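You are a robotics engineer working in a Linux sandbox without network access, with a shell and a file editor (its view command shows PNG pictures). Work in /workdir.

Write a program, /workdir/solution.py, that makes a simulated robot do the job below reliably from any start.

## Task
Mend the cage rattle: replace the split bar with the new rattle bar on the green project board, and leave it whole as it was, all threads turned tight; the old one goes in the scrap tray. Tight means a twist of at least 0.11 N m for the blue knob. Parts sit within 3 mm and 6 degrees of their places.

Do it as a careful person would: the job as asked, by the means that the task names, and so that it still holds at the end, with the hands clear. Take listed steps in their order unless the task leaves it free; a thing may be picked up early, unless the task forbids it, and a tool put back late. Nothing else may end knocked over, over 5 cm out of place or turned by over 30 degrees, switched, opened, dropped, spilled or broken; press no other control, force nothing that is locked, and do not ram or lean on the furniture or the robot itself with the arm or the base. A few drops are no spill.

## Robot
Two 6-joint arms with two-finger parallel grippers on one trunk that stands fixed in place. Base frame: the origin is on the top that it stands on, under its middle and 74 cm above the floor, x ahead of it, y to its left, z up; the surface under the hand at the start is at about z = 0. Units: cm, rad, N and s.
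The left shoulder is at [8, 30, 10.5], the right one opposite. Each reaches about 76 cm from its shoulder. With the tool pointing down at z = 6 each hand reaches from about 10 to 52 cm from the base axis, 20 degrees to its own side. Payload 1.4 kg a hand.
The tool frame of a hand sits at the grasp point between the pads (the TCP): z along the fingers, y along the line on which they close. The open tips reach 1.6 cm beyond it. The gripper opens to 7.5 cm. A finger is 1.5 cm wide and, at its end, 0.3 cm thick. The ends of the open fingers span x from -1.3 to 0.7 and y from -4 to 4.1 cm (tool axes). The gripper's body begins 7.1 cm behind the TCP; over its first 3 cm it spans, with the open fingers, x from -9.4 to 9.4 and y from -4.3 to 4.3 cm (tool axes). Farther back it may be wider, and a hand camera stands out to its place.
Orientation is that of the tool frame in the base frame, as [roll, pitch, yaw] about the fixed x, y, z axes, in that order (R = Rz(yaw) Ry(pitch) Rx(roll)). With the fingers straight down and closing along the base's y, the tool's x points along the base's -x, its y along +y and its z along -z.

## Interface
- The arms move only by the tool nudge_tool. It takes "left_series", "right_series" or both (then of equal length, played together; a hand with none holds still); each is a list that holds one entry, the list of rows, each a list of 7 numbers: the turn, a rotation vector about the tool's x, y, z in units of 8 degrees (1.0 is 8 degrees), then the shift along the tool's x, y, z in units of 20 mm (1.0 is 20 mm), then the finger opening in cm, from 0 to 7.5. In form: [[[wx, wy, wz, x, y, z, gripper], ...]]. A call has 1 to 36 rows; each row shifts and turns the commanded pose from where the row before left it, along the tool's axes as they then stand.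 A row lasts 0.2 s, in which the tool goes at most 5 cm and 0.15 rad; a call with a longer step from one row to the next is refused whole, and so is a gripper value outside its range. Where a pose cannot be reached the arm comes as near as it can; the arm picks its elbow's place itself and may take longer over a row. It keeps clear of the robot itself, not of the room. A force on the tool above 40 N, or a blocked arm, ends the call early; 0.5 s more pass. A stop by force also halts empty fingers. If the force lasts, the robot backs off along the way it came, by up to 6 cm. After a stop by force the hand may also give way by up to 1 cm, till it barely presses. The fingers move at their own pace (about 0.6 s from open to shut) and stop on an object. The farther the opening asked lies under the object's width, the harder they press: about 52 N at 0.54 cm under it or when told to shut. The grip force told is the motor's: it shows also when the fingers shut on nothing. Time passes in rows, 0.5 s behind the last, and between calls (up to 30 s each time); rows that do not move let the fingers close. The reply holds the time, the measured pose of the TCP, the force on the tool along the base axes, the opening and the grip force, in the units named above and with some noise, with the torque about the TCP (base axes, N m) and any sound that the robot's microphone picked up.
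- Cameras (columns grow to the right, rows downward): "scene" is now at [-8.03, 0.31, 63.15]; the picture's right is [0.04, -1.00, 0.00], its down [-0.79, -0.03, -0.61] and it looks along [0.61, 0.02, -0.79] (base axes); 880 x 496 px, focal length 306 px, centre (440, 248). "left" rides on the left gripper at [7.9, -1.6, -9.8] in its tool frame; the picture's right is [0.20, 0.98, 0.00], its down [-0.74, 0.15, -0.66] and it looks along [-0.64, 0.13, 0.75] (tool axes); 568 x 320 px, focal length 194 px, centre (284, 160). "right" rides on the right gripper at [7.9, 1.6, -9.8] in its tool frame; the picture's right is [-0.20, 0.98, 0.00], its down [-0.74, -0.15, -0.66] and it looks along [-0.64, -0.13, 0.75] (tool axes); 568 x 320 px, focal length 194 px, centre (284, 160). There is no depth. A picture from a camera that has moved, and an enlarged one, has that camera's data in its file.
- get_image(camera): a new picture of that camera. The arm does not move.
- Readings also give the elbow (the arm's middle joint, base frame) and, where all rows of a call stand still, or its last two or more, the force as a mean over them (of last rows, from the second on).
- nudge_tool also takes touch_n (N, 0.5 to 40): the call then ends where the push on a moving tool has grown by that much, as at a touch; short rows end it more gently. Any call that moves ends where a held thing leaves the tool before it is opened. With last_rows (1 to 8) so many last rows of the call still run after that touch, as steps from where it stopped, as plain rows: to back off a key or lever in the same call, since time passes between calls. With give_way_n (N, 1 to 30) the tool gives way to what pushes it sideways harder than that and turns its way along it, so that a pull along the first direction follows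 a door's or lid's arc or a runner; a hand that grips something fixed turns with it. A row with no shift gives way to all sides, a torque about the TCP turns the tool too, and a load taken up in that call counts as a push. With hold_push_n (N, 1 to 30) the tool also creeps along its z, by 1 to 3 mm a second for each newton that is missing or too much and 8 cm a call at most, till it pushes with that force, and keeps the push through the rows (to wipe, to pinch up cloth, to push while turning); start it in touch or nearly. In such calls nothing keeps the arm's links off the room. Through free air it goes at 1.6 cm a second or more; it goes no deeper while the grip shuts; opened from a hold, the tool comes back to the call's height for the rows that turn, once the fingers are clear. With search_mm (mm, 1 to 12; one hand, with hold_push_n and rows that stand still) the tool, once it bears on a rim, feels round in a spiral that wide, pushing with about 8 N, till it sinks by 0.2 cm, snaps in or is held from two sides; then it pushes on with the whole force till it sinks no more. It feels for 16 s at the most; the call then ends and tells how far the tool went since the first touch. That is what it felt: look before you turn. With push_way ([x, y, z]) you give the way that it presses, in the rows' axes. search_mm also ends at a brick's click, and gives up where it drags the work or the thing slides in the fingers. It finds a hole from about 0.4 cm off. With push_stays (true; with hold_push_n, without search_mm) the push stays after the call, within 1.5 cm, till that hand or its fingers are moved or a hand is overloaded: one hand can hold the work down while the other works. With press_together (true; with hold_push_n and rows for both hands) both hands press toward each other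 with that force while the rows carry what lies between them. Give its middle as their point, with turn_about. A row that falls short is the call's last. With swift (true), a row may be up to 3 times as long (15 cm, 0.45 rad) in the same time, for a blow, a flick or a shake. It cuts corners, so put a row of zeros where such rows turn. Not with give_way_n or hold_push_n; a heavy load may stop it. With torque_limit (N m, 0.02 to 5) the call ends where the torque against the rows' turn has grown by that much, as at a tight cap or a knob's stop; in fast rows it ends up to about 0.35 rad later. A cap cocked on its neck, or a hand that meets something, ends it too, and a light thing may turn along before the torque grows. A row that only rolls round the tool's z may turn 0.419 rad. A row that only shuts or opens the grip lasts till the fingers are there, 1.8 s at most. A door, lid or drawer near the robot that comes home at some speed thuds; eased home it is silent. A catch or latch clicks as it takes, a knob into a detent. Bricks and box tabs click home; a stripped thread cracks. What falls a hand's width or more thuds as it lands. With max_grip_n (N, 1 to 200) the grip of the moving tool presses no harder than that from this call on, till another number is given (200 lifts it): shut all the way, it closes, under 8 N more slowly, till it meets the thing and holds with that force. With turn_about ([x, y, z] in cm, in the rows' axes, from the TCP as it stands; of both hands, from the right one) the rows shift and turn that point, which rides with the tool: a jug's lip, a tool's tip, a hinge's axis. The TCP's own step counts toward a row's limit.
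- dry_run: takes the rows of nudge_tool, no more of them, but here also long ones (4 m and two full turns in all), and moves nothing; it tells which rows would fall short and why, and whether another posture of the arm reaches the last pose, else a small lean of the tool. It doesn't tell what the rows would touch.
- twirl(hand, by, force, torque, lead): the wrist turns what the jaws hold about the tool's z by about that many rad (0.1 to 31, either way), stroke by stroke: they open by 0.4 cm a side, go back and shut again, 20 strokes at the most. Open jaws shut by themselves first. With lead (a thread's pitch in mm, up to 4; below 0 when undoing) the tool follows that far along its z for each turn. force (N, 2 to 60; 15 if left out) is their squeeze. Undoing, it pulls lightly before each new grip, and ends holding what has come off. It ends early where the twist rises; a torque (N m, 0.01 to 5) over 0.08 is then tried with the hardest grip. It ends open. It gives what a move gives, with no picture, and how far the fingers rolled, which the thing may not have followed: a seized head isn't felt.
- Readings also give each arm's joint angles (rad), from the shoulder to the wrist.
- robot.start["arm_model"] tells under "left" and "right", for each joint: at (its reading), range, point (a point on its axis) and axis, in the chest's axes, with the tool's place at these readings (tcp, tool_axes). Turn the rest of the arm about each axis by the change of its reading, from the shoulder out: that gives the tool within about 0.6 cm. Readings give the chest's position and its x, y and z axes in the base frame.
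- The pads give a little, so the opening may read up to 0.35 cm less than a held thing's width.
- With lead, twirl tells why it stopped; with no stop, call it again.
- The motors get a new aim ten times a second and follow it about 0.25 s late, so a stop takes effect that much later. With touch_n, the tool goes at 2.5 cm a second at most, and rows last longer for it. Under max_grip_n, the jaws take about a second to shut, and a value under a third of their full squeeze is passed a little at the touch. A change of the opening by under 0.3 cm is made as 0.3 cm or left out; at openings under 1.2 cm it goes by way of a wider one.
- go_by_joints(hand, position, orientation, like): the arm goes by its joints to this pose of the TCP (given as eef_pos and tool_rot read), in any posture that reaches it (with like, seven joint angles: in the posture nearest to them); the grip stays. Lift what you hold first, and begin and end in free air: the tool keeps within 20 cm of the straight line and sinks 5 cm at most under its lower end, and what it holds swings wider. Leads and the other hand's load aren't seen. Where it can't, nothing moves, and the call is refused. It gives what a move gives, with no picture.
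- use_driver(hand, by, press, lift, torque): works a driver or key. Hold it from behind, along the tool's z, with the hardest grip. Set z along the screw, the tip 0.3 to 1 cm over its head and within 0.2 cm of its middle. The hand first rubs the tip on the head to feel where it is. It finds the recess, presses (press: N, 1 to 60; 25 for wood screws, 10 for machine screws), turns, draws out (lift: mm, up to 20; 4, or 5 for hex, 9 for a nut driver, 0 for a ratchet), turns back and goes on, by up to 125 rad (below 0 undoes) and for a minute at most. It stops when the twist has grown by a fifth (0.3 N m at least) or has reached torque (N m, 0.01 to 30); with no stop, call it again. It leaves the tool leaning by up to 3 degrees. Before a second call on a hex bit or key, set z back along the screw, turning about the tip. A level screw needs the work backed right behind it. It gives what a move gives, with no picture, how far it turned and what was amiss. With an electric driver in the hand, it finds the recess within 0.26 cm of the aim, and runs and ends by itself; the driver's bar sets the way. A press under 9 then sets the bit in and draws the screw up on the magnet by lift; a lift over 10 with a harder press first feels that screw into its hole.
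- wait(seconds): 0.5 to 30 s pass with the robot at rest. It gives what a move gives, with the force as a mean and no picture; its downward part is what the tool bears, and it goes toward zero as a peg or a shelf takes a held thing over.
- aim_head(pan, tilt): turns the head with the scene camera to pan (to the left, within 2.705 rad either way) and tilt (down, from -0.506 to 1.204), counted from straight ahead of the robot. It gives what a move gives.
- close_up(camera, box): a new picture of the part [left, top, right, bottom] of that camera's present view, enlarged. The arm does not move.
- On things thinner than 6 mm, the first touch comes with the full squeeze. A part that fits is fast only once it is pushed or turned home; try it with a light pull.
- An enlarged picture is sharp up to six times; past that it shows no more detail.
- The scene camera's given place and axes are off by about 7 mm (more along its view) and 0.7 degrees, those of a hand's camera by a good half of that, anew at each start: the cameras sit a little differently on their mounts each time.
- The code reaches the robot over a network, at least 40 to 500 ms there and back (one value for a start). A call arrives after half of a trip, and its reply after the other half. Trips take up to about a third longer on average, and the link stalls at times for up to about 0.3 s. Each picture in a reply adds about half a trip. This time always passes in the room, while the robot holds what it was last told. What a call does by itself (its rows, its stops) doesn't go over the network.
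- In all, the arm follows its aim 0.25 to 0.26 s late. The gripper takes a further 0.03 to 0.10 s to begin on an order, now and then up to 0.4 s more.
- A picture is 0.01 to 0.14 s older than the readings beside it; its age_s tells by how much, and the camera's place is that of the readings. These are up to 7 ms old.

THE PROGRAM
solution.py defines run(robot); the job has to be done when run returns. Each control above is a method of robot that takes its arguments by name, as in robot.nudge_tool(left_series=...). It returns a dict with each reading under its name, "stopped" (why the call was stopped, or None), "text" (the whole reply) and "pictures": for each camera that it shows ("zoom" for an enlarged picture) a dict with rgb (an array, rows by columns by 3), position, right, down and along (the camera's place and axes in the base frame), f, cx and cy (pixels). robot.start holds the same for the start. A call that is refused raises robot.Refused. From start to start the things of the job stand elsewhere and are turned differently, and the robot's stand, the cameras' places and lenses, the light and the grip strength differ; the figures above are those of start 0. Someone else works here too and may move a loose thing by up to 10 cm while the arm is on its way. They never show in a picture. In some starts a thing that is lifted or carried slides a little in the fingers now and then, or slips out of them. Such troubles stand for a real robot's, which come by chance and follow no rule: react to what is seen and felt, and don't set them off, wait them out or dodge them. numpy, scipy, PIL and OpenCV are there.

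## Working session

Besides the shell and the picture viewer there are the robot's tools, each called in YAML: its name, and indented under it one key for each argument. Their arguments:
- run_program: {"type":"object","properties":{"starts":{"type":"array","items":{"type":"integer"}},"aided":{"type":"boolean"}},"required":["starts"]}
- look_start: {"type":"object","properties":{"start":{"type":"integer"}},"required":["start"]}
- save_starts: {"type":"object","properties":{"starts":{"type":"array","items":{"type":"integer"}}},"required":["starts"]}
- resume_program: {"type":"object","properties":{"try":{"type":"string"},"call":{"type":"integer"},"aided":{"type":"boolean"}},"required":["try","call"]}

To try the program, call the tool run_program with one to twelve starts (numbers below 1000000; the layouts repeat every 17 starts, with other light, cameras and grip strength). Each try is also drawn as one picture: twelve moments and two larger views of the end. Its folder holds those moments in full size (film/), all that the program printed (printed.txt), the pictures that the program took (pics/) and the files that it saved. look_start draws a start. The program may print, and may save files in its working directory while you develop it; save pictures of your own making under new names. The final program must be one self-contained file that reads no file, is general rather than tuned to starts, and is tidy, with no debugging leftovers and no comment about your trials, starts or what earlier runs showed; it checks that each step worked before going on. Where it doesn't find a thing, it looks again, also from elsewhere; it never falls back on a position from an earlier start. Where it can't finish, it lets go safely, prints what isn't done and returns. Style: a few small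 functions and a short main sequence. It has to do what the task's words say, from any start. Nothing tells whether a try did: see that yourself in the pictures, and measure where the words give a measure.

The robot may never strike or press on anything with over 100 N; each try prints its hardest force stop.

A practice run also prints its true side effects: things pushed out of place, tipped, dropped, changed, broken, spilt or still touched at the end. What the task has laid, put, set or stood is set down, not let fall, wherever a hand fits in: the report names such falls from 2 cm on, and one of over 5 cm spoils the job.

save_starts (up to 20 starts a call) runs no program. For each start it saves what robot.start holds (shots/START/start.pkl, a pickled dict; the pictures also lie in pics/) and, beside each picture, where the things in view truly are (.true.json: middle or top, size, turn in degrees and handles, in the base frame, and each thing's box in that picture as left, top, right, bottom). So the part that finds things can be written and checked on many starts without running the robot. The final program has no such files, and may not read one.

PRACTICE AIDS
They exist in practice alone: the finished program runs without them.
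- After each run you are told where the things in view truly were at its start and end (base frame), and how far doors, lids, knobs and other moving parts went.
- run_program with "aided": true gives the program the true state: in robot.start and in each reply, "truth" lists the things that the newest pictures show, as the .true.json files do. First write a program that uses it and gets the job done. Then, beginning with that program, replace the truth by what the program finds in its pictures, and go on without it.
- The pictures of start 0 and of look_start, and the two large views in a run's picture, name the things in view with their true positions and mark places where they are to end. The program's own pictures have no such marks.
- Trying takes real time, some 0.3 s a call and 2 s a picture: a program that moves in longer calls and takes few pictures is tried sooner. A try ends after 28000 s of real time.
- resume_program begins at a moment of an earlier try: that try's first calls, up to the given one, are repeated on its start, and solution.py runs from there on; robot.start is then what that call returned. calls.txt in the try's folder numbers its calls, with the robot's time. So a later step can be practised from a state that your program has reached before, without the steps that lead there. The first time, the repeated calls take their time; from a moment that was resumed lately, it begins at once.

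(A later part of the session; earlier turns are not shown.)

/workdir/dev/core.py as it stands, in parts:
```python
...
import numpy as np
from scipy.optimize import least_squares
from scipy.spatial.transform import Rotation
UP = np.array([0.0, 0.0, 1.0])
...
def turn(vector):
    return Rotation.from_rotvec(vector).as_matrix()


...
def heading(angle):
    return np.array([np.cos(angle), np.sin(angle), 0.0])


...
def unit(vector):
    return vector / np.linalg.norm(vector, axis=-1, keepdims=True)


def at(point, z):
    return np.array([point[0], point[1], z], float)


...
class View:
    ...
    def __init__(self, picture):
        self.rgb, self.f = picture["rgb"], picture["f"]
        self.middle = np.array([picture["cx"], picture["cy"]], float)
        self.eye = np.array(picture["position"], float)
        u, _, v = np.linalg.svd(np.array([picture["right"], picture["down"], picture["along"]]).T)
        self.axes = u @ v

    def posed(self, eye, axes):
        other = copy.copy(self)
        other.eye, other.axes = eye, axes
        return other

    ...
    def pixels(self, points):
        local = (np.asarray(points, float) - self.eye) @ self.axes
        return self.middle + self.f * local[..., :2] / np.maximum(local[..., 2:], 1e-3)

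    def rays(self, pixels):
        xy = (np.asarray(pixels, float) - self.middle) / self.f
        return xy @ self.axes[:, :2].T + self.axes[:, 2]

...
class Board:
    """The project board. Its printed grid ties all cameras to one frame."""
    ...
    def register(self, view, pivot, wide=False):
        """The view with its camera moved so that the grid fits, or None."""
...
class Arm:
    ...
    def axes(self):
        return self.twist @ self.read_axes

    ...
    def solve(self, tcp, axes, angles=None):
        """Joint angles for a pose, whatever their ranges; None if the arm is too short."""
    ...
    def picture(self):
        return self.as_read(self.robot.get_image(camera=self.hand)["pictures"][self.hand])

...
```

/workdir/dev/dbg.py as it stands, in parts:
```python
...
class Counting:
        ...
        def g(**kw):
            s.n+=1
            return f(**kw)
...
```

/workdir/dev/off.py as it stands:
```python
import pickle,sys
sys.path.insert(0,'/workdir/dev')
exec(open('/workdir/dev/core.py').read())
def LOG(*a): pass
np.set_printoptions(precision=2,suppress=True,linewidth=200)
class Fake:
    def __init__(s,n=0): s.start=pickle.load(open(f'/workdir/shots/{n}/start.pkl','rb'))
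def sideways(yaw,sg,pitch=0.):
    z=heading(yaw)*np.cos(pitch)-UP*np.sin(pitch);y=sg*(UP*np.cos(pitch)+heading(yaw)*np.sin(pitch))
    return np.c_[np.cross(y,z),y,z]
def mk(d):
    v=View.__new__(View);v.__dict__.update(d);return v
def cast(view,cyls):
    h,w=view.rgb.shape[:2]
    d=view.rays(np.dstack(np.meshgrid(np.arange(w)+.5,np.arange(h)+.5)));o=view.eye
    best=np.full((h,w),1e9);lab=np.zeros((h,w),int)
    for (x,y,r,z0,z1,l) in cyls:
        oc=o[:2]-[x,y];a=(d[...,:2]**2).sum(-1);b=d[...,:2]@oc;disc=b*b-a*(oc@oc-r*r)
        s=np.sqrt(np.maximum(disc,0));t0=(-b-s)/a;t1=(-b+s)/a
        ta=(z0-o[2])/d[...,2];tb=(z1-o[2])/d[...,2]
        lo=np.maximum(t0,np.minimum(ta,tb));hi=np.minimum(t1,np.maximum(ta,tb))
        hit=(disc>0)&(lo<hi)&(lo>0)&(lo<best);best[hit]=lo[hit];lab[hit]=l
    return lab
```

View /tmp/m9.png

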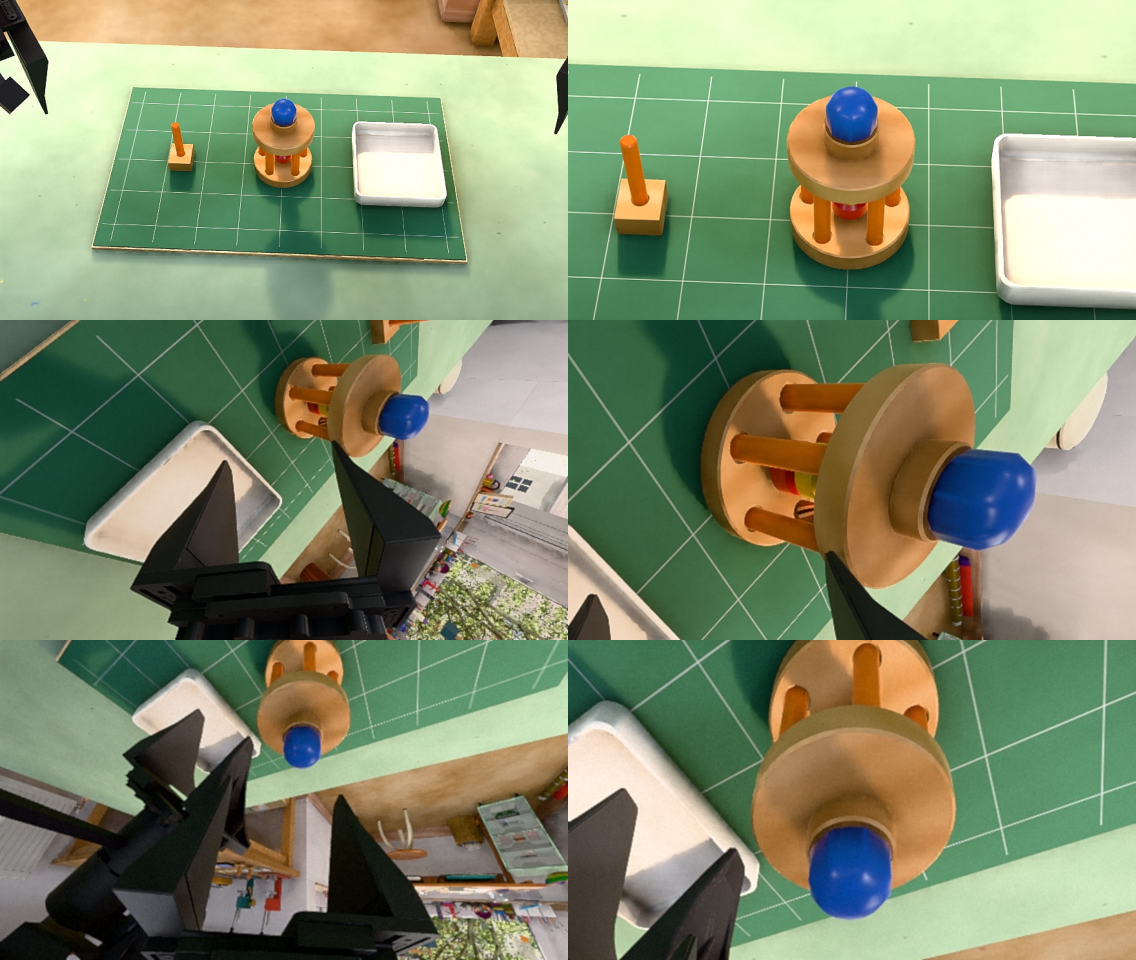

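View /tmp/m7.png

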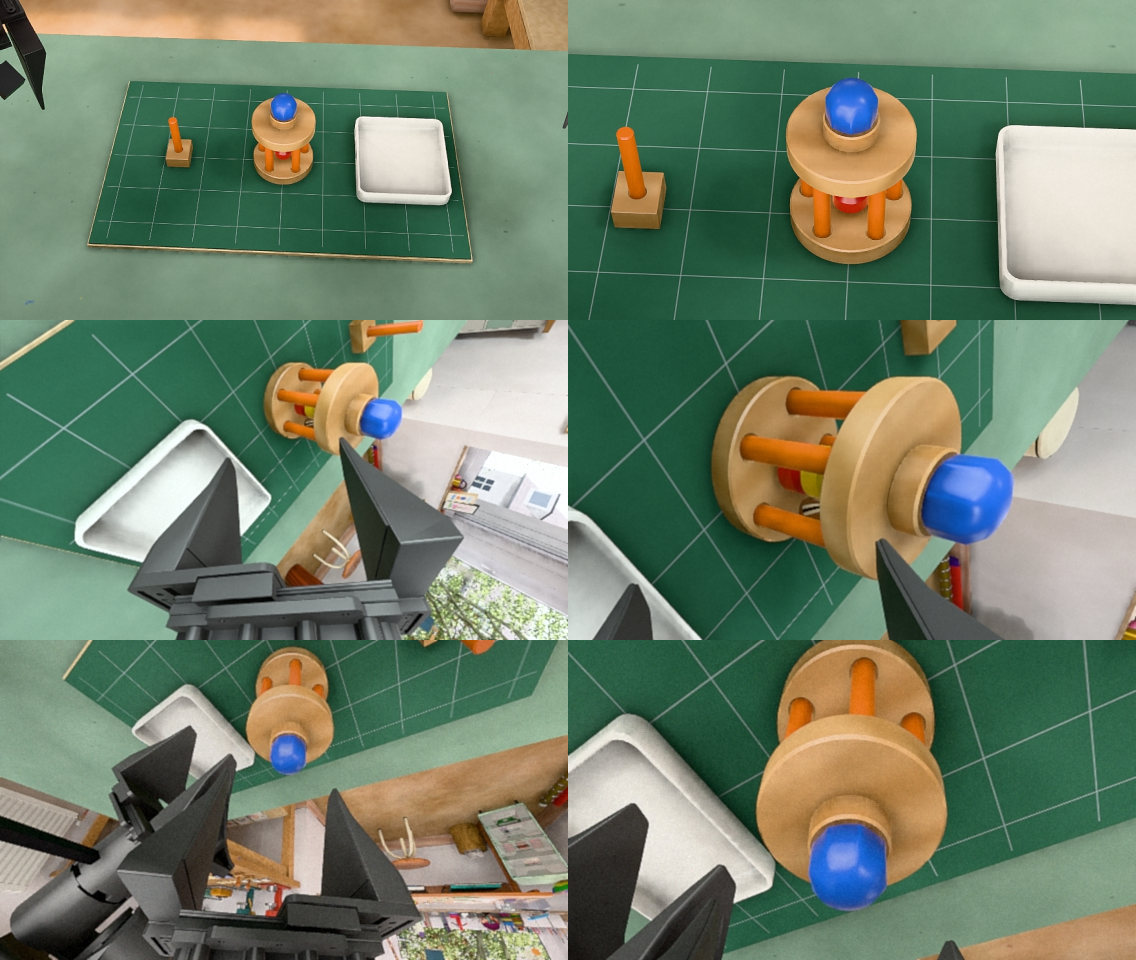

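```bash
cd /workdir; ls runs; ls runs/013_start0 runs/013_start0/pics | tail -30; cat dev/e7.py | head -80; grep -n "TRUTH" runs/013_start0/log.txt 2>/dev/null | tail -30 | cut -c1-260
```

```text
002_start1
003_start11
004_start0
005_start0
005_start1
006_start0
006_start1
007_start0
007_start1
008_start0
009_start0
009_start1
009_start2
010_start0
011_start0
012_start0
013_start0
014_start0
015_start0
016_start0
017_start0
018_start0
019_start0
020_start0
021_start0
022_start1
023_start2
023_start3
023_start4
023_start5
023_start6
023_start7
023_start8
023_start9
305_left.json
305_left.png
309_scene.json
309_scene.png
311_left.json
311_left.png
316_left.json
316_left.png
322_scene.json
322_scene.png
324_scene.json
324_scene.png
326_scene.json
326_scene.png
328_scene.json
328_scene.png
330_scene.json
330_scene.png
332_scene.json
332_scene.png
333_scene.json
333_scene.png
334_zoom.json
334_zoom.png
336_scene.json
336_scene.png
337_zoom.json
337_zoom.png
338_scene.json
338_scene.png
def setup(robot):
    c=np.array([t for t in robot.start['truth'] if t['name']=='green project board'][0]['centre'])
    board=Board(c,0)
    robot.aim_head(pan=float(np.arctan2(c[1], c[0]+8)), tilt=0.95)
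    arms=[]
    for hand,sg in (('left',1),('right',-1)):
        A=Arm(robot,hand)
        A.move(np.array([33,31*sg,15.]),pointing_down(0.6*sg))
        LOG(A.find_fingers());arms.append(A)
    return c,board,arms
def scenezoom(robot,X,half=70):
    v=View(robot.get_image(camera='scene')['pictures']['scene'])
    return robot.close_up(camera='scene',box=v.box(X,half))
def tw(A,**k):
    A.reply=A.robot.twirl(hand=A.hand,**k);TRACE(A,k);LOG(A.reply['text'][:0])
def run(robot):
    c,board,(L,R)=setup(robot)
    a=L.facing(c);ax=pointing_down(a+0.3)
    L.opening=4.5
    L.move(at(c+[-3,12,0],16),pointing_down(a,0.15));L.locate(board)
    L.move(at(c,16),pointing_down(a+0.3,0.15));L.locate(board)
    L.settle(at(c,14.5),ax);L.locate(board)
    L.settle(at(c,11.9),ax);L.locate(board);L.settle(at(c,11.9),ax)
    v=L.picture();L.close_up(v,L.tcp,70)
    TRUTH(robot);scenezoom(robot,at(c,8))
    for i in range(4):
        tw(L,by=-2,force=15,lead=-1.5)
        TRUTH(robot)
10:TRUTH pulled top [28.0, 2.0, 8.8] y118 t1; blue knob [28.0, 1.9, 11.7] y154 t1; foot [27.9, 2.0, 5.9] y118 t1
13:TRUTH open top [27.9, 2.0, 8.7] y118 t0; blue knob [27.9, 2.0, 11.5] y154 t0; foot [27.9, 2.0, 5.7] y118 t0
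22:TRUTH pulled top [27.7, 2.4, 8.9] y118 t1; blue knob [27.8, 2.3, 11.8] y-115 t1; foot [27.7, 2.4, 6.0] y118 t1
25:TRUTH open top [27.6, 2.5, 8.7] y118 t0; blue knob [27.6, 2.5, 11.6] y-115 t0; foot [27.6, 2.5, 5.7] y118 t0
36:TRUTH pulled top [27.3, 2.8, 8.8] y118 t1; blue knob [27.4, 2.8, 11.7] y-23 t1; foot [27.3, 2.9, 5.9] y118 t1
39:TRUTH open top [27.2, 3.0, 8.7] y118 t0; blue knob [27.2, 3.0, 11.6] y-23 t0; foot [27.2, 3.0, 5.7] y118 t0
50:TRUTH pulled top [27.0, 3.3, 9.0] y118 t1; blue knob [27.1, 3.2, 11.9] y67 t1; foot [27.0, 3.3, 6.0] y118 t1
53:TRUTH open top [26.8, 3.5, 8.7] y118 t0; blue knob [26.8, 3.5, 11.6] y67 t0; foot [26.8, 3.5, 5.7] y118 t0
65:TRUTH pulled top [26.6, 3.8, 8.9] y119 t1; blue knob [26.6, 3.7, 11.9] y167 t1; foot [26.5, 3.8, 6.0] y118 t1
68:TRUTH open top [26.4, 4.0, 8.7] y119 t0; blue knob [26.4, 4.0, 11.6] y167 t0; foot [26.4, 4.0, 5.7] y118 t0
79:TRUTH pulled top [26.3, 4.3, 8.9] y119 t1; blue knob [26.3, 4.2, 11.9] y-90 t1; foot [26.2, 4.3, 6.0] y119 t1
82:TRUTH open top [26.1, 4.5, 8.7] y119 t0; blue knob [26.1, 4.5, 11.7] y-90 t0; foot [26.1, 4.5, 5.7] y119 t0
92:TRUTH pulled top [26.0, 4.7, 9.0] y119 t1; blue knob [26.1, 4.6, 12.0] y20 t1; foot [26.0, 4.7, 6.0] y119 t1
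95:TRUTH open top [25.8, 5.0, 8.7] y119 t0; blue knob [25.8, 4.9, 11.7] y20 t0; foot [25.8, 4.9, 5.7] y119 t0
104:TRUTH pulled top [25.7, 5.0, 8.7] y119 t0; blue knob [25.6, 5.1, 12.0] y111 t1; foot [25.7, 4.9, 5.7] y119 t0
113:TRUTH knob down top [25.9, 4.7, 8.7] y107 t0; blue knob [19.8, 10.6, 1.9] y62 t0; foot [25.9, 4.8, 5.7] y119 t0
127:TRUTH top gripped red ring [25.8, 4.9, 3.0] y119 t0; bar [25.5, 7.4, 4.8] y118 t3; bar [23.3, 5.2, 4.8] y120 t2; bar [24.7, 2.4, 4.8] y126 t2; bar [28.5, 15.0, 4.4] y90 t0; top [25.9, 4.8, 8.7] y114 t0; blue knob [19.8, 10.6, 1.9] y62 t0; foot [25.9, 4.8, 
129:TRUTH lift red ring [26.0, 4.8, 3.1] y118 t3; bar [25.8, 7.3, 5.1] y117 t5; bar [23.5, 5.1, 5.1] y119 t3; bar [25.0, 2.2, 4.9] y125 t2; bar [28.5, 15.0, 4.4] y90 t0; top [26.3, 4.5, 9.1] y114 t1; blue knob [19.8, 10.6, 1.9] y62 t0; foot [26.2, 4.6, 5.9] y1
131:TRUTH lift red ring [26.3, 4.5, 3.0] y118 t1; bar [26.0, 7.1, 4.9] y116 t3; bar [23.8, 4.9, 4.9] y118 t2; bar [25.2, 2.1, 4.8] y124 t1; bar [28.5, 15.0, 4.4] y90 t0; top [26.5, 4.4, 9.6] y114 t1; blue knob [19.8, 10.6, 1.9] y62 t0; foot [26.4, 4.5, 5.8] y1
133:TRUTH lift red ring [26.3, 4.6, 3.0] y118 t1; bar [25.9, 7.1, 4.9] y116 t1; bar [23.7, 4.9, 4.9] y118 t1; bar [25.2, 2.1, 4.8] y124 t1; bar [28.5, 15.0, 4.4] y90 t0; top [26.5, 4.4, 10.1] y114 t1; blue knob [19.8, 10.6, 1.9] y62 t0; foot [26.4, 4.5, 5.8] y
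135:TRUTH lift red ring [26.3, 4.5, 3.1] y119 t2; bar [25.9, 7.1, 4.9] y116 t2; bar [23.7, 4.8, 4.9] y118 t2; bar [25.2, 2.0, 4.9] y124 t2; bar [28.5, 15.0, 4.4] y90 t0; top [26.5, 4.3, 11.2] y114 t1; blue knob [19.8, 10.6, 1.9] y62 t0; foot [26.4, 4.5, 5.8] y
137:TRUTH lift red ring [26.3, 4.5, 3.0] y119 t0; yellow ring [26.3, 4.5, 4.5] y119 t0; bar [25.9, 7.2, 4.8] y116 t0; bar [23.7, 4.9, 4.8] y118 t0; bar [25.1, 2.1, 4.8] y124 t0; bar [28.5, 15.0, 4.4] y90 t0; top [26.7, 4.2, 12.7] y114 t2; blue knob [19.8, 10.6
140:TRUTH off red ring [26.3, 4.5, 3.0] y119 t0; yellow ring [26.3, 4.5, 4.5] y119 t0; bar [25.9, 7.2, 4.8] y116 t0; bar [23.7, 4.9, 4.8] y118 t0; bar [25.1, 2.1, 4.8] y124 t0; bar [28.2, 2.7, 4.8] y114 t0; bar [28.5, 15.0, 4.4] y90 t0; top [24.3, 18.6, 17.6] 
```

```bash
cd /workdir; cat > dev/t12.py <<'E'
exec(open('/workdir/dev/off.py').read())
# overlay of candidate profiles on registered views
d=pickle.load(open('/workdir/runs/023_start7/v.pkl','rb'));c=d['c'];board=Board(c,0)
def solid(profile,n=36):
    a=np.arange(n)*2*np.pi/n
    return np.array([[r*np.cos(t),r*np.sin(t),z] for r,z in profile for t in a])
P={'foot':[(3.55,0.8),(3.7,0.95),(3.7,2.05),(3.55,2.2)],'top':[(3.55,7.3),(3.7,7.45),(3.7,8.55),(3.55,8.7)],'hub':[(1.5,8.7),(1.5,9.9),(1.4,10)],
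 'knob':[(1.1,10),(1.35,10.5),(1.35,11.6),(1.0,12.0),(0.5,12.2)]}
b=mk(d['board']);bt=board.register(b,at(c,5),wide=True);print(bt.eye-b.eye)
r=mk(d['rattle']).posed(bt.eye,bt.axes)
ims=[]
for v in (r,mk(d['rightz']),mk(d['leftz'])):
    s=1.6 if v.rgb.shape[1]<600 else 1.5
    im=cv2.resize(v.rgb,None,fx=s,fy=s,interpolation=cv2.INTER_CUBIC)
    for k,p in P.items():
        px=v.pixels(solid(p)+at(c,0))*s-0.5
        cv2.polylines(im,[np.round(cv2.convexHull(px.astype(np.float32))*16).astype(np.int32)],True,(255,0,255),1,cv2.LINE_AA,4)
    m=v.pixels(at(c,7))*s;x=int(np.clip(m[0]-260,0,im.shape[1]-520));y=int(np.clip(m[1]-256,0,im.shape[0]-512))
    ims.append(im[y:y+512,x:x+520])
cv2.imwrite('/tmp/a.png',np.hstack(ims)[...,::-1])
E
python3 dev/t12.py
```

```text
[-1.05  0.13  0.5 ]
```

View /tmp/a.png

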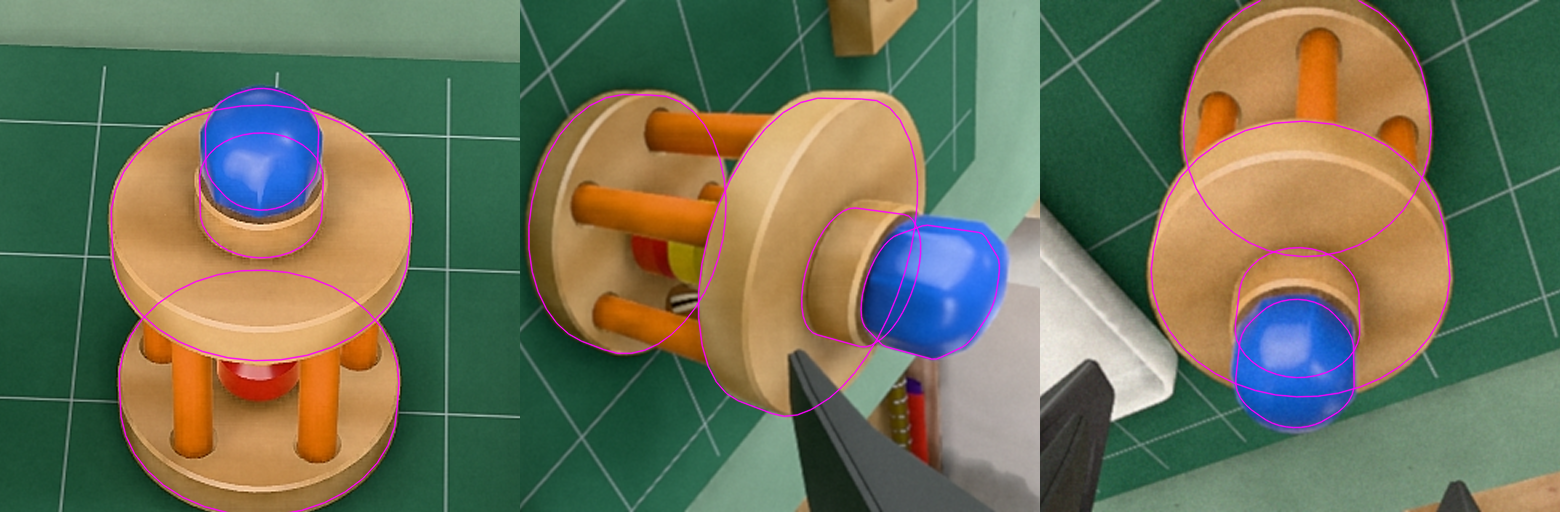

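```bash
cd /workdir; cat > dev/see.py <<'E'


# ---------------------------------------------------------------- finding things by their outlines

def tone(view, colour):
    """A picture that is brighter on this colour than on what lies around it, whatever the light."""
    if colour not in view.tones:
        red, green, blue = np.moveaxis(cv2.GaussianBlur(view.rgb.astype(np.float32), (0, 0), 0.8), -1, 0) + 6
        warm = (red - green) / (red + green) + (red - blue) / (red + blue)
        view.tones.update(wood=np.minimum(warm, 0.6) * 1.2, orange=np.maximum(warm, 0.2) * 2.5,
                          blue=(2 * blue - red - green) / (blue + (red + green) / 2) * 1.2,
                          white=np.log(np.minimum(red, blue)) * 0.8)
    return view.tones[colour]


def sample(image, pixels):
    return map_coordinates(image, np.moveaxis(pixels[..., ::-1] - 0.5, -1, 0), order=1, cval=np.nan)


def lathe(profile, offset=(0, 0, 0)):
    """The corner points of a turned part, from its (radius, height) pairs."""
    return np.array([radius * heading(angle) + z * UP + offset
                     for radius, z in profile for angle in np.arange(40) * np.pi / 20])


class Thing:
    """A rigid thing made of convex parts, each a colour and corner points. Parts without colour only hide others."""

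    def __init__(self, name, parts, place=(0, 0, 0), axes=np.eye(3), hidden_below=-1.0):
        self.name, self.parts, self.hidden_below = name, parts, hidden_below
        self.place, self.axes = np.array(place, float), axes

    def posed(self, place, axes=None):
        return Thing(self.name, self.parts, place, self.axes if axes is None else axes, self.hidden_below)

    def point(self, local):
        return self.place + np.asarray(local, float) @ self.axes.T

    @property
    def tilt(self):
        return float(np.arccos(np.clip(self.axes[2, 2], -1, 1)))

    def outline(self, view, others=(), spacing=0.2):
        """For each coloured part: points on its outline that nothing hides, with their normals in the picture."""
        hulls = []
        for thing in (self, *others):
            for colour, corners in thing.parts:
                points = thing.point(corners)
                pixels = view.pixels(points)
                loop = cv2.convexHull(pixels.astype(np.float32), returnPoints=False)[:, 0]
                edges = np.roll(pixels[loop], -1, 0) - pixels[loop]
                hulls.append((colour, points[np.r_[loop, loop[0]]], pixels[loop], unit(edges[:, ::-1] * [1, -1]),
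                              points[:, 2].min(), points[:, 2].max()))
        for own in hulls[:len(self.parts)]:
            colour, loop, _, normals, bottom, _ = own
            if colour is None:
                continue
            length = np.r_[0, np.cumsum(np.linalg.norm(np.diff(loop, axis=0), axis=1))]
            marks = np.arange(0.01, length[-1], spacing)
            points = np.array([np.interp(marks, length, loop[:, k]) for k in range(3)]).T
            pixels, free = view.pixels(points), points[:, 2] > self.hidden_below
            for other in hulls:
                behind = other[5] < bottom + 1.2 and other[4] < bottom and other[0] != colour
                if other is not own and not behind:
                    outside = ((pixels[:, None] - other[2]) * other[3]).sum(-1).max(1)
                    free &= outside > 0.15 * view.scale(self.place)
            yield colour, points[free], normals[np.searchsorted(length, marks) - 1][free]


def edges_near(view, thing, others, reach):
    """Where the picture shows the thing's outline within reach (cm): points, normals, pixels and strengths."""
    found, scale = [np.zeros((0, 8))], view.scale(thing.place)
    stride = max(0.5, 0.02 * scale)
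    steps = np.arange(-round(reach * scale / stride) - 3, round(reach * scale / stride) + 4) * stride
    for colour, points, normals in thing.outline(view, others):
        pixels = view.pixels(points)
        profile = sample(tone(view, colour), pixels[:, None] + steps[:, None] * normals[:, None])
        inside = np.isfinite(profile).all(1)
        fall = gaussian_filter1d(-profile[inside], 2.0, axis=1, order=1, mode="nearest") * 8
        best = np.argmax(fall * np.exp(-0.5 * (steps / steps[-1]) ** 2), axis=1)
        weights = np.maximum(fall, 1e-4) ** 2 * (np.abs(np.arange(len(steps)) - best[:, None]) <= 3)
        seen = pixels[inside] + (weights @ steps / weights.sum(1))[:, None] * normals[inside]
        strength = np.clip(fall[np.arange(len(best)), best] * 2.5 - 0.25, 0, 1)
        found.append(np.c_[points[inside], normals[inside], seen, strength])
    return np.split(np.vstack(found), [3, 5, 7], axis=1)


def fit(thing, views, freedom, others=(), reach=0.6):
    """The thing moved so that its outline fits the views, and the share of the outline that is seen there.

    freedom tells how far it may be expected to be off: along x, y, z (cm) and about these axes (rad).
    """
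    start, change, freedom = thing, np.zeros(6), np.array(freedom, float)

    def moved(x):
        return start.posed(start.place + x[:3] * freedom[:3], turn(x[3:] * freedom[3:]) @ start.axes)

    def misses(x):
        now = moved(x)
        return np.concatenate([((view.pixels(now.point(local)) - seen) * normals).sum(1) / view.scale(start.place)
                               for view, local, normals, seen in matches])

    for width in np.geomspace(reach, 0.15, 5):
        edges = [edges_near(view, thing, others, width) for view in views]
        matches = [(view, (points - thing.place) @ thing.axes, normals, seen)
                   for view, (points, normals, seen, _) in zip(views, edges)]
        strength = np.concatenate([edge[3][:, 0] for edge in edges])
        for _ in range(3):
            miss = misses(change)
            weight = strength / (1 + (miss / (0.3 * width)) ** 2) / 0.15 ** 2
            slope = np.array([misses(change + 0.001 * step) - miss for step in np.eye(6)]) * 1000
            change = change - np.linalg.solve(slope * weight @ slope.T + np.eye(6), slope * weight @ miss + change)
        thing = moved(change)
    share = np.sum((np.abs(misses(change)) < 0.1) * strength) / max(len(strength), 20)
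    return thing, float(share)


def search(thing, view, places, yaws=(0.0,)):
    """The thing at the one of these places and turns where the view shows its outline best."""
    best, gap = (-np.inf, thing), 0.22 * view.scale(places.mean(0))
    for yaw in yaws:
        model = thing.posed(places.mean(0), turn(yaw * UP) @ thing.axes)
        scores = []
        for colour, points, normals in model.outline(view, spacing=0.6):
            pixels = view.pixels(points - model.place + places[:, None])
            inner, outer = (sample(tone(view, colour), pixels + side * gap * normals) for side in (-1, 1))
            scores.append(np.clip(np.nan_to_num(inner - outer), -0.6, 0.6))
        score = np.hstack(scores).mean(1)
        if score.max() > best[0]:
            best = score.max(), model.posed(places[np.argmax(score)])
    return best[1]


def patch(centre, half, step=0.25):
    """Places on a level grid round centre."""
    xs, ys = (np.arange(-h, h + 0.01, step) for h in np.broadcast_to(half, 2))
    return centre + np.array([[x, y, 0.0] for x in xs for y in ys])


BAR_SHAPE = [(0.42, 0), (0.5, 0.08), (0.5, 7.12), (0.42, 7.2)]
DISC_SHAPE = [(3.58, 0), (3.7, 0.12), (3.7, 1.28), (3.58, 1.4)]
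SOCKETS = np.array([2.7 * heading(k * 2 * np.pi / 5) + 0.4 * UP for k in range(5)])
BAR = Thing("bar", [("orange", lathe(BAR_SHAPE))], hidden_below=2.7)
FOOT = Thing("foot", [("wood", lathe(DISC_SHAPE)), (None, lathe([(1.1, 1.4), (1.1, 4.4)])),
                      (None, lathe([(0.3, 4.4), (0.3, 9.9)]))])
TOP = Thing("top", [("wood", lathe(DISC_SHAPE)), (None, lathe([(1.6, 1.4), (1.6, 2.7)]))])
KNOB = Thing("knob", [("blue", lathe([(1.1, 0), (1.35, 0.5), (1.35, 1.6), (1.0, 2.0), (0.5, 2.2)]))])
TRAY = Thing("tray", [("white", np.vstack([lathe([(0.7, 0), (0.7, 2.2)], [x, y, 0])
                                            for x in (-5.3, 5.3) for y in (-4.8, 4.8)]))])
E
python3 - <<'E'
import re
s=open('/workdir/dev/core.py').read()
s=s.replace("from scipy.optimize","from scipy.ndimage import gaussian_filter1d, map_coordinates\nfrom scipy.optimize")
s=s.replace("""self.rgb, self.f = picture["rgb"], picture["f"]""","""self.rgb, self.f, self.tones = picture["rgb"], picture["f"], {}""")
s=s.replace("""    def rays(self, pixels):""","""    def scale(self, point):
        \"\"\"Pixels to the cm at that point.\"\"\"
        return self.f / max((point - self.eye) @ self.axes[:, 2], 5.0)

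    def rays(self, pixels):""")
open('/workdir/dev/core.py','w').write(s)
s=open('/workdir/dev/off.py').read()
s=s.replace("def LOG","exec(open('/workdir/dev/see.py').read())\ndef LOG").replace("v.__dict__.update(d);","v.__dict__.update(d);v.tones={};")
s+='''
def draw(v,things,centre,size=420,span=16.):
    s=size/(span*v.scale(centre));m=v.pixels(centre)
    M=np.array([[s,0,size/2-s*(m[0]-0.5)],[0,s,size/2-s*(m[1]-0.5)]])
    im=cv2.warpAffine(v.rgb,M,(size,size),flags=cv2.INTER_CUBIC)
    for t in things:
        for col,pts,nr in t.outline(v,[o for o in things if o is not t]):
            for p in (v.pixels(pts)-m)*s+size/2: cv2.circle(im,(int(round(p[0])),int(round(p[1]))),1,(255,0,255),-1)
    return im
def sheet(ims,cols,out='/tmp/a.png'):
    while len(ims)%cols: ims.append(np.zeros_like(ims[0]))
    cv2.imwrite(out,np.vstack([np.hstack(ims[i:i+cols]) for i in range(0,len(ims),cols)])[...,::-1])
'''
open('/workdir/dev/off.py','w').write(s)
E
cat > dev/t13.py <<'E'
exec(open('/workdir/dev/off.py').read())
import time
ims=[]
for n in range(2,10):
    d=pickle.load(open(f'/workdir/runs/023_start{n}/v.pkl','rb'));c=d['c'];board=Board(c,0)
    b=mk(d['board']);bt=board.register(b,at(c,5),wide=True)
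    r=mk(d['rattle']).posed(bt.eye,bt.axes)
    print('start',n)
    for name,v in (('scene',r),('right',mk(d['rightz'])),('left',mk(d['leftz']))):
        t0=time.time()
        foot=FOOT.posed(at(c,0.8));top=TOP.posed(at(c,7.3));knob=KNOB.posed(at(c,10));bars=[BAR.posed(foot.point(s)) for s in SOCKETS]
        al=[foot,top,knob]+bars;out=[];s=''
        for t in al:
            f,q=fit(t,[v],[1,1,0,0,0,0] if t.name=='foot' else [1,1,0.1,0,0,0],[o for o in al if o is not t]);out.append(f)
            if q>0.1: s+=f' {t.name} {f.place-t.place} {q:.2f}'
        print(' ',name,s,round(time.time()-t0,1))
        if n in(7,9): ims.append(draw(v,out,at(c,6.5),480,15))
sheet(ims,3)
E
python3 dev/t13.py
```

```text
start 2
  scene  foot [-0.15 -0.01  0.  ] 0.77 top [0.16 0.01 0.03] 0.72 knob [-0.2  -0.06  0.01] 0.56 bar [ 0.13  0.04 -0.  ] 0.85 bar [ 0.11 -0.02 -0.  ] 0.80 bar [-0.   -0.04 -0.  ] 0.20 0.1
  right  foot [-0.17 -0.05  0.  ] 0.79 top [-0.24 -0.04  0.21] 0.77 knob [-0.15  0.12  0.02] 0.71 bar [-0.09  0.07  0.  ] 1.00 bar [0.04 0.13 0.  ] 0.60 bar [0.12 0.11 0.  ] 1.00 0.1
  left  foot [-0.17  0.08  0.  ] 0.80 top [-0.17  0.08  0.18] 0.53 knob [-0.25  0.1   0.04] 0.68 bar [ 0.01  0.03 -0.  ] 0.20 bar [ 0.24 -0.14 -0.  ] 0.95 bar [-0.03 -0.03 -0.  ] 0.40 0.1
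start 3
  scene  foot [-0.14 -0.    0.  ] 0.85 top [0.09 0.02 0.03] 0.80 knob [-0.26 -0.05  0.01] 0.54 bar [ 0.17  0.05 -0.  ] 1.00 bar [ 0.18 -0.01 -0.  ] 1.00 0.1
  right  foot [-0.18 -0.07  0.  ] 0.74 top [-0.26 -0.1   0.22] 0.84 knob [-0.26 -0.08  0.12] 0.88 bar [-0.    0.19 -0.  ] 1.00 bar [ 0.05  0.17 -0.  ] 0.75 bar [ 0.07  0.11 -0.  ] 1.00 0.1
  left  foot [-0.19  0.12  0.  ] 0.81 top [-0.16  0.09  0.19] 0.71 knob [-0.16  0.13  0.04] 0.56 bar [-0.01 -0.01  0.  ] 0.30 bar [ 0.1  -0.17  0.  ] 0.90 0.1
start 4
  scene  foot [-0.13 -0.01  0.  ] 0.86 top [0.09 0.   0.03] 0.81 knob [-0.25  0.08  0.01] 0.54 bar [ 0.13  0.01 -0.  ] 0.90 bar [ 0.11 -0.04 -0.  ] 1.00 0.1
  right  foot [-0.17 -0.07  0.  ] 0.77 top [-0.23 -0.05  0.2 ] 0.79 knob [-0.17  0.04  0.08] 0.72 bar [0.04 0.19 0.  ] 1.00 bar [0.13 0.19 0.  ] 0.55 bar [ 0.2   0.14 -0.  ] 1.00 0.1
  left  foot [-0.13  0.05  0.  ] 0.76 top [-0.18  0.06  0.18] 0.67 knob [-0.17  0.1   0.05] 0.65 bar [-0.02 -0.05  0.  ] 0.40 bar [ 0.15 -0.26 -0.  ] 0.90 bar [-0.08 -0.04 -0.  ] 0.12 0.1
start 5
  scene  foot [-0.13 -0.    0.  ] 0.84 top [0.11 0.02 0.04] 0.81 knob [-0.2  -0.04  0.01] 0.52 bar [ 0.15  0.06 -0.  ] 1.00 bar [ 0.1  -0.01 -0.  ] 0.75 bar [-0.   -0.02 -0.  ] 0.20 0.1
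  right  foot [-0.16 -0.03  0.  ] 0.72 top [-0.21 -0.02  0.19] 0.69 knob [-0.19  0.02  0.11] 0.75 bar [-0.01  0.15 -0.  ] 1.00 bar [0.11 0.19 0.  ] 0.50 bar [ 0.18  0.16 -0.  ] 1.00 0.1
  left  foot [-0.11  0.05  0.  ] 0.90 top [-0.11  0.03  0.2 ] 1.00 knob [-0.21  0.11  0.04] 0.71 bar [ 0.    0.01 -0.  ] 0.15 bar [ 0.15 -0.13 -0.  ] 0.80 bar [-0.05 -0.04 -0.  ] 0.15 0.1
start 6
  scene  foot [-0.15 -0.01  0.  ] 0.82 top [ 0.11 -0.01  0.03] 0.75 knob [-0.28  0.04  0.01] 0.56 bar [ 0.16  0.01 -0.  ] 0.85 bar [ 0.13 -0.05 -0.  ] 1.00 0.1
  right  foot [-0.18 -0.08  0.  ] 0.78 top [-0.26 -0.09  0.21] 0.79 knob [-0.17  0.03  0.04] 0.65 bar [0.09 0.23 0.  ] 1.00 bar [0.07 0.1  0.  ] 0.50 bar [0.25 0.14 0.  ] 1.00 0.1
  left  foot [-0.17  0.11  0.  ] 0.83 top [-0.15  0.09  0.18] 0.61 knob [-0.23  0.11  0.04] 0.70 bar [ 0.    0.01 -0.  ] 0.25 bar [ 0.17 -0.15  0.  ] 0.95 bar [-0.04 -0.03 -0.  ] 0.25 0.1
start 7
  scene  foot [-0.16  0.    0.  ] 0.81 top [0.13 0.02 0.03] 0.73 knob [-0.19 -0.04  0.01] 0.52 bar [ 0.13  0.05 -0.  ] 1.00 bar [ 0.09 -0.01 -0.  ] 0.75 bar [-0.   -0.02  0.  ] 0.20 0.1
  right  foot [-0.19 -0.06  0.  ] 0.72 top [-0.28 -0.09  0.19] 0.73 knob [-0.21  0.05  0.08] 0.75 bar [-0.1   0.05  0.  ] 1.00 bar [ 0.02  0.14 -0.  ] 0.55 bar [ 0.1   0.12 -0.  ] 1.00 0.1
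  left  foot [-0.15  0.06  0.  ] 0.70 top [-0.14  0.08  0.17] 0.43 knob [-0.23  0.09  0.05] 0.65 bar [ 0.    0.01 -0.  ] 0.30 bar [ 0.18 -0.12 -0.  ] 1.00 bar [-0.03 -0.03 -0.  ] 0.45 0.1
start 8
  scene  foot [-0.13 -0.    0.  ] 0.86 top [ 0.11 -0.    0.03] 0.82 knob [-0.25  0.08  0.  ] 0.54 bar [ 0.12  0.02 -0.  ] 0.90 bar [ 0.15 -0.05 -0.  ] 1.00 0.1
  right  foot [-0.17 -0.06  0.  ] 0.82 top [-0.23 -0.06  0.22] 0.80 knob [-0.16  0.08  0.01] 0.67 bar [0.05 0.21 0.  ] 1.00 bar [ 0.06  0.13 -0.  ] 0.60 bar [ 0.24  0.16 -0.  ] 1.00 0.1
  left  foot [-0.18  0.1   0.  ] 0.80 top [-0.19  0.09  0.18] 0.62 knob [-0.27  0.1   0.04] 0.67 bar [-0. -0.  0.] 0.30 bar [ 0.14 -0.13 -0.  ] 1.00 bar [-0.04 -0.03 -0.  ] 0.29 0.1
start 9
  scene  foot [-0.13 -0.01  0.  ] 0.84 top [0.1  0.01 0.04] 0.89 knob [-0.21 -0.06  0.01] 0.59 bar [-0.    0.01  0.  ] 0.15 bar [ 0.11  0.03 -0.  ] 0.80 bar [ 0.13 -0.02 -0.  ] 0.70 bar [-0.   -0.01 -0.  ] 0.20 0.1
  right  foot [-0.18 -0.06  0.  ] 0.83 top [-0.19 -0.03  0.19] 0.76 knob [-0.2   0.01  0.08] 0.71 bar [ 0.1   0.29 -0.  ] 1.00 bar [ 0.12  0.21 -0.  ] 0.45 bar [ 0.17  0.16 -0.  ] 0.95 0.1
  left  foot [-0.19  0.05  0.  ] 0.83 top [-0.13  0.06  0.22] 1.00 knob [-0.22  0.1   0.04] 0.73 bar [-0.   -0.01 -0.  ] 0.15 bar [ 0.35 -0.15 -0.  ] 0.95 bar [ 0.12 -0.13  0.  ] 0.65 0.1
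```

View /tmp/a.png

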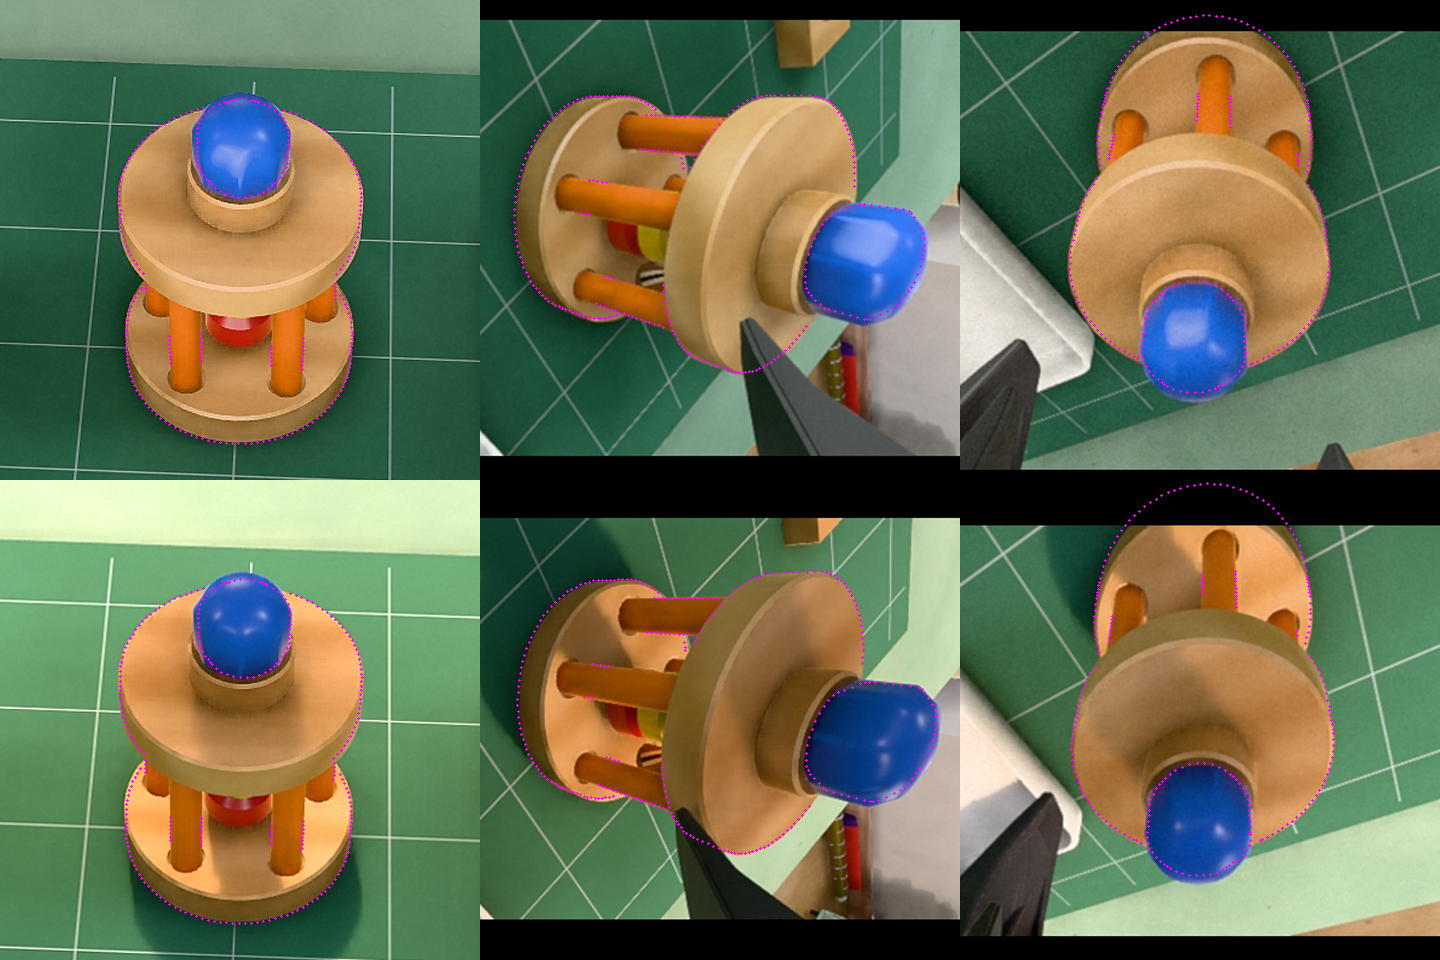

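```bash
cd /workdir; python3 - <<'E'
s=open('dev/see.py').read()
old=s[s.index("        weights = np.maximum(fall"):s.index("        strength = np.clip")]
new='''        colours = np.dstack([sample(view.rgb[..., k].astype(np.float32), line[inside]) for k in range(3)])
        slope = np.gradient(colours, axis=1) * (np.abs(np.arange(len(steps)) - best[:, None]) <= 4)[..., None]
        weights = np.maximum(np.einsum("nsk,nk->ns", slope, slope.sum(1)), 0.1) ** 2
        seen = pixels[inside] + (weights @ steps / weights.sum(1))[:, None] * normals[inside]
'''
s=s.replace(old,new)
s=s.replace("""        profile = sample(tone(view, colour), pixels[:, None] + steps[:, None] * normals[:, None])""","""        line = pixels[:, None] + steps[:, None] * normals[:, None]
        profile = sample(tone(view, colour), line)""")
open('dev/see.py','w').write(s)
E
cat > dev/t14.py <<'E'
exec(open('/workdir/dev/off.py').read())
V=[]
for n in range(2,10):
    d=pickle.load(open(f'/workdir/runs/023_start{n}/v.pkl','rb'));c=d['c'];board=Board(c,0)
    b=mk(d['board']);bt=board.register(b,at(c,5),wide=True)
    V+=[(c,mk(d['rattle']).posed(bt.eye,bt.axes)),(c,mk(d['rightz'])),(c,mk(d['leftz']))]
names='fr fz0 fz1 fch0 fch1 tr tz0 tz1 tch0 tch1 br R k0 k1 k2 k3 k4 kz0 kz4'.split()
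x0=np.array([3.7,0.8,2.2,0.1,0.1,3.7,7.3,8.7,0.1,0.1,0.5,2.65,1.2,1.4,1.4,1.1,0.6,10,12.2])
def things(c,x):
    p=dict(zip(names,x));g=lambda k:p[k]
    disc=lambda r,a,b,u,w:[(r-u,a),(r,a+u),(r,b-w),(r-w,b)]
    o=at(c,0)
    return [Thing('foot',[('wood',lathe(disc(g('fr'),g('fz0'),g('fz1'),g('fch0'),g('fch1'))))]+[(None,lathe([(1.1,2.2),(1.1,5.2)]))],o),
      Thing('top',[('wood',lathe(disc(g('tr'),g('tz0'),g('tz1'),g('tch0'),g('tch1')))),(None,lathe([(1.6,8.7),(1.6,10)]))],o),
      Thing('knob',[('blue',lathe([(g('k0'),g('kz0')),(g('k1'),10.6),(g('k2'),11.5),(g('k3'),11.95),(g('k4'),g('kz4'))]))],o)]+\
      [Thing('bar',[('orange',lathe([(g('br'),1.2),(g('br'),8.4)]))],o+g('R')*heading(k*2*np.pi/5),hidden_below=2.7) for k in range(5)]
def hullmiss(v,t,seen):
    px=v.pixels(t.point(t.parts[0][1]));h=px[cv2.convexHull(px.astype(np.float32),returnPoints=False)[:,0]]
    nr=unit((np.roll(h,-1,0)-h)[:,::-1]*[1,-1])
    return ((seen[:,None]-h)*nr).sum(-1).max(1)/v.scale(t.point(t.parts[0][1]).mean(0))
x=x0.copy()
for it in range(3):
    E=[]
    for c,v in V:
        T=things(c,x)
        for i,t in enumerate(T):
            t2=t.posed(t.place);mid=t.point(t.parts[0][1]).mean(0)
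            t2=Thing(t.name,[(k,p+t.place-mid) for k,p in t.parts],mid,hidden_below=t.hidden_below)
            p,nr,seen,st=edges_near(v,t2,[o for o in T if o is not t],0.3)
            if (st>0.6).sum(): E.append((c,v,i,seen[st[:,0]>0.6]))
    def res(x,split=False):
        cache={}
        r=[hullmiss(v,cache.setdefault(tuple(c),None) and cache[tuple(c)][i] or cache.__setitem__(tuple(c),things(c,x)) or cache[tuple(c)][i],seen) for c,v,i,seen in E]
        return r if split else np.r_[np.concatenate(r),(x-x0)*0.1]
    x=least_squares(res,x,loss='cauchy',f_scale=0.04,diff_step=1e-3,max_nfev=12).x
    print({k:round(a,2) for k,a in zip(names,x)},np.median(np.abs(res(x))))
r=res(x,True)
for k in range(3):
  for i in range(8):
    a=[q for q,(c,v,j,s) in zip(r,E) if j==i and [w for _,w in V].index(v)%3==k]
    if a: a=np.concatenate(a);print(k,i,len(a),np.percentile(a,[10,50,90]))
sheet([draw(v,things(c,x),at(c,6.5),480,14) for c,v in V[15:18]],3)
E
time python3 dev/t14.py
```

```text
{'fr': np.float64(3.75), 'fz0': np.float64(0.8), 'fz1': np.float64(2.25), 'fch0': np.float64(0.05), 'fch1': np.float64(0.12), 'tr': np.float64(3.74), 'tz0': np.float64(7.4), 'tz1': np.float64(8.93), 'tch0': np.float64(-0.01), 'tch1': np.float64(0.26), 'br': np.float64(0.49), 'R': np.float64(2.75), 'k0': np.float64(1.41), 'k1': np.float64(1.46), 'k2': np.float64(1.41), 'k3': np.float64(1.17), 'k4': np.float64(0.88), 'kz0': np.float64(10.17), 'kz4': np.float64(12.21)} 0.025214767435316962
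{'fr': np.float64(3.75), 'fz0': np.float64(0.84), 'fz1': np.float64(2.3), 'fch0': np.float64(0.01), 'fch1': np.float64(0.16), 'tr': np.float64(3.75), 'tz0': np.float64(7.37), 'tz1': np.float64(8.92), 'tch0': np.float64(-0.01), 'tch1': np.float64(0.25), 'br': np.float64(0.49), 'R': np.float64(2.74), 'k0': np.float64(1.42), 'k1': np.float64(1.46), 'k2': np.float64(1.41), 'k3': np.float64(1.16), 'k4': np.float64(1.0), 'kz0': np.float64(10.17), 'kz4': np.float64(12.16)} 0.02447178761454767
{'fr': np.float64(3.75), 'fz0': np.float64(0.85), 'fz1': np.float64(2.31), 'fch0': np.float64(0.0), 'fch1': np.float64(0.18), 'tr': np.float64(3.75), 'tz0': np.float64(7.38), 'tz1': np.float64(8.92), 'tch0': np.float64(-0.01), 'tch1': np.float64(0.25), 'br': np.float64(0.49), 'R': np.float64(2.74), 'k0': np.float64(1.42), 'k1': np.float64(1.46), 'k2': np.float64(1.41), 'k3': np.float64(1.15), 'k4': np.float64(0.99), 'kz0': np.float64(10.17), 'kz4': np.float64(12.16)} 0.0243938063175451
0 0 712 [-0.02 -0.01  0.01]
0 1 654 [-0.03 -0.01  0.01]
0 2 502 [-0.05 -0.    0.04]
0 4 7 [-0.01 -0.   -0.  ]
0 5 156 [-0.01  0.    0.02]
0 6 156 [-0.01  0.    0.02]
0 7 10 [-0.01 -0.    0.  ]
1 0 657 [-0.03  0.01  0.07]
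1 1 617 [-0.09  0.02  0.14]
1 2 480 [-0.13 -0.    0.13]
1 3 1 [-0.17 -0.17 -0.17]
1 5 207 [-0.05  0.05  0.11]
1 6 96 [-0.07  0.05  0.08]
1 7 195 [-0.07 -0.04  0.07]
2 0 405 [-0.03 -0.    0.04]
2 1 626 [-0.02  0.02  0.06]
2 2 495 [-0.07  0.01  0.07]
2 4 31 [-0.07 -0.04 -0.01]
2 5 186 [-0.04 -0.    0.04]
2 6 33 [0.   0.01 0.02]
real	0m15.009s
user	0m17.605s
sys	0m0.175s
```

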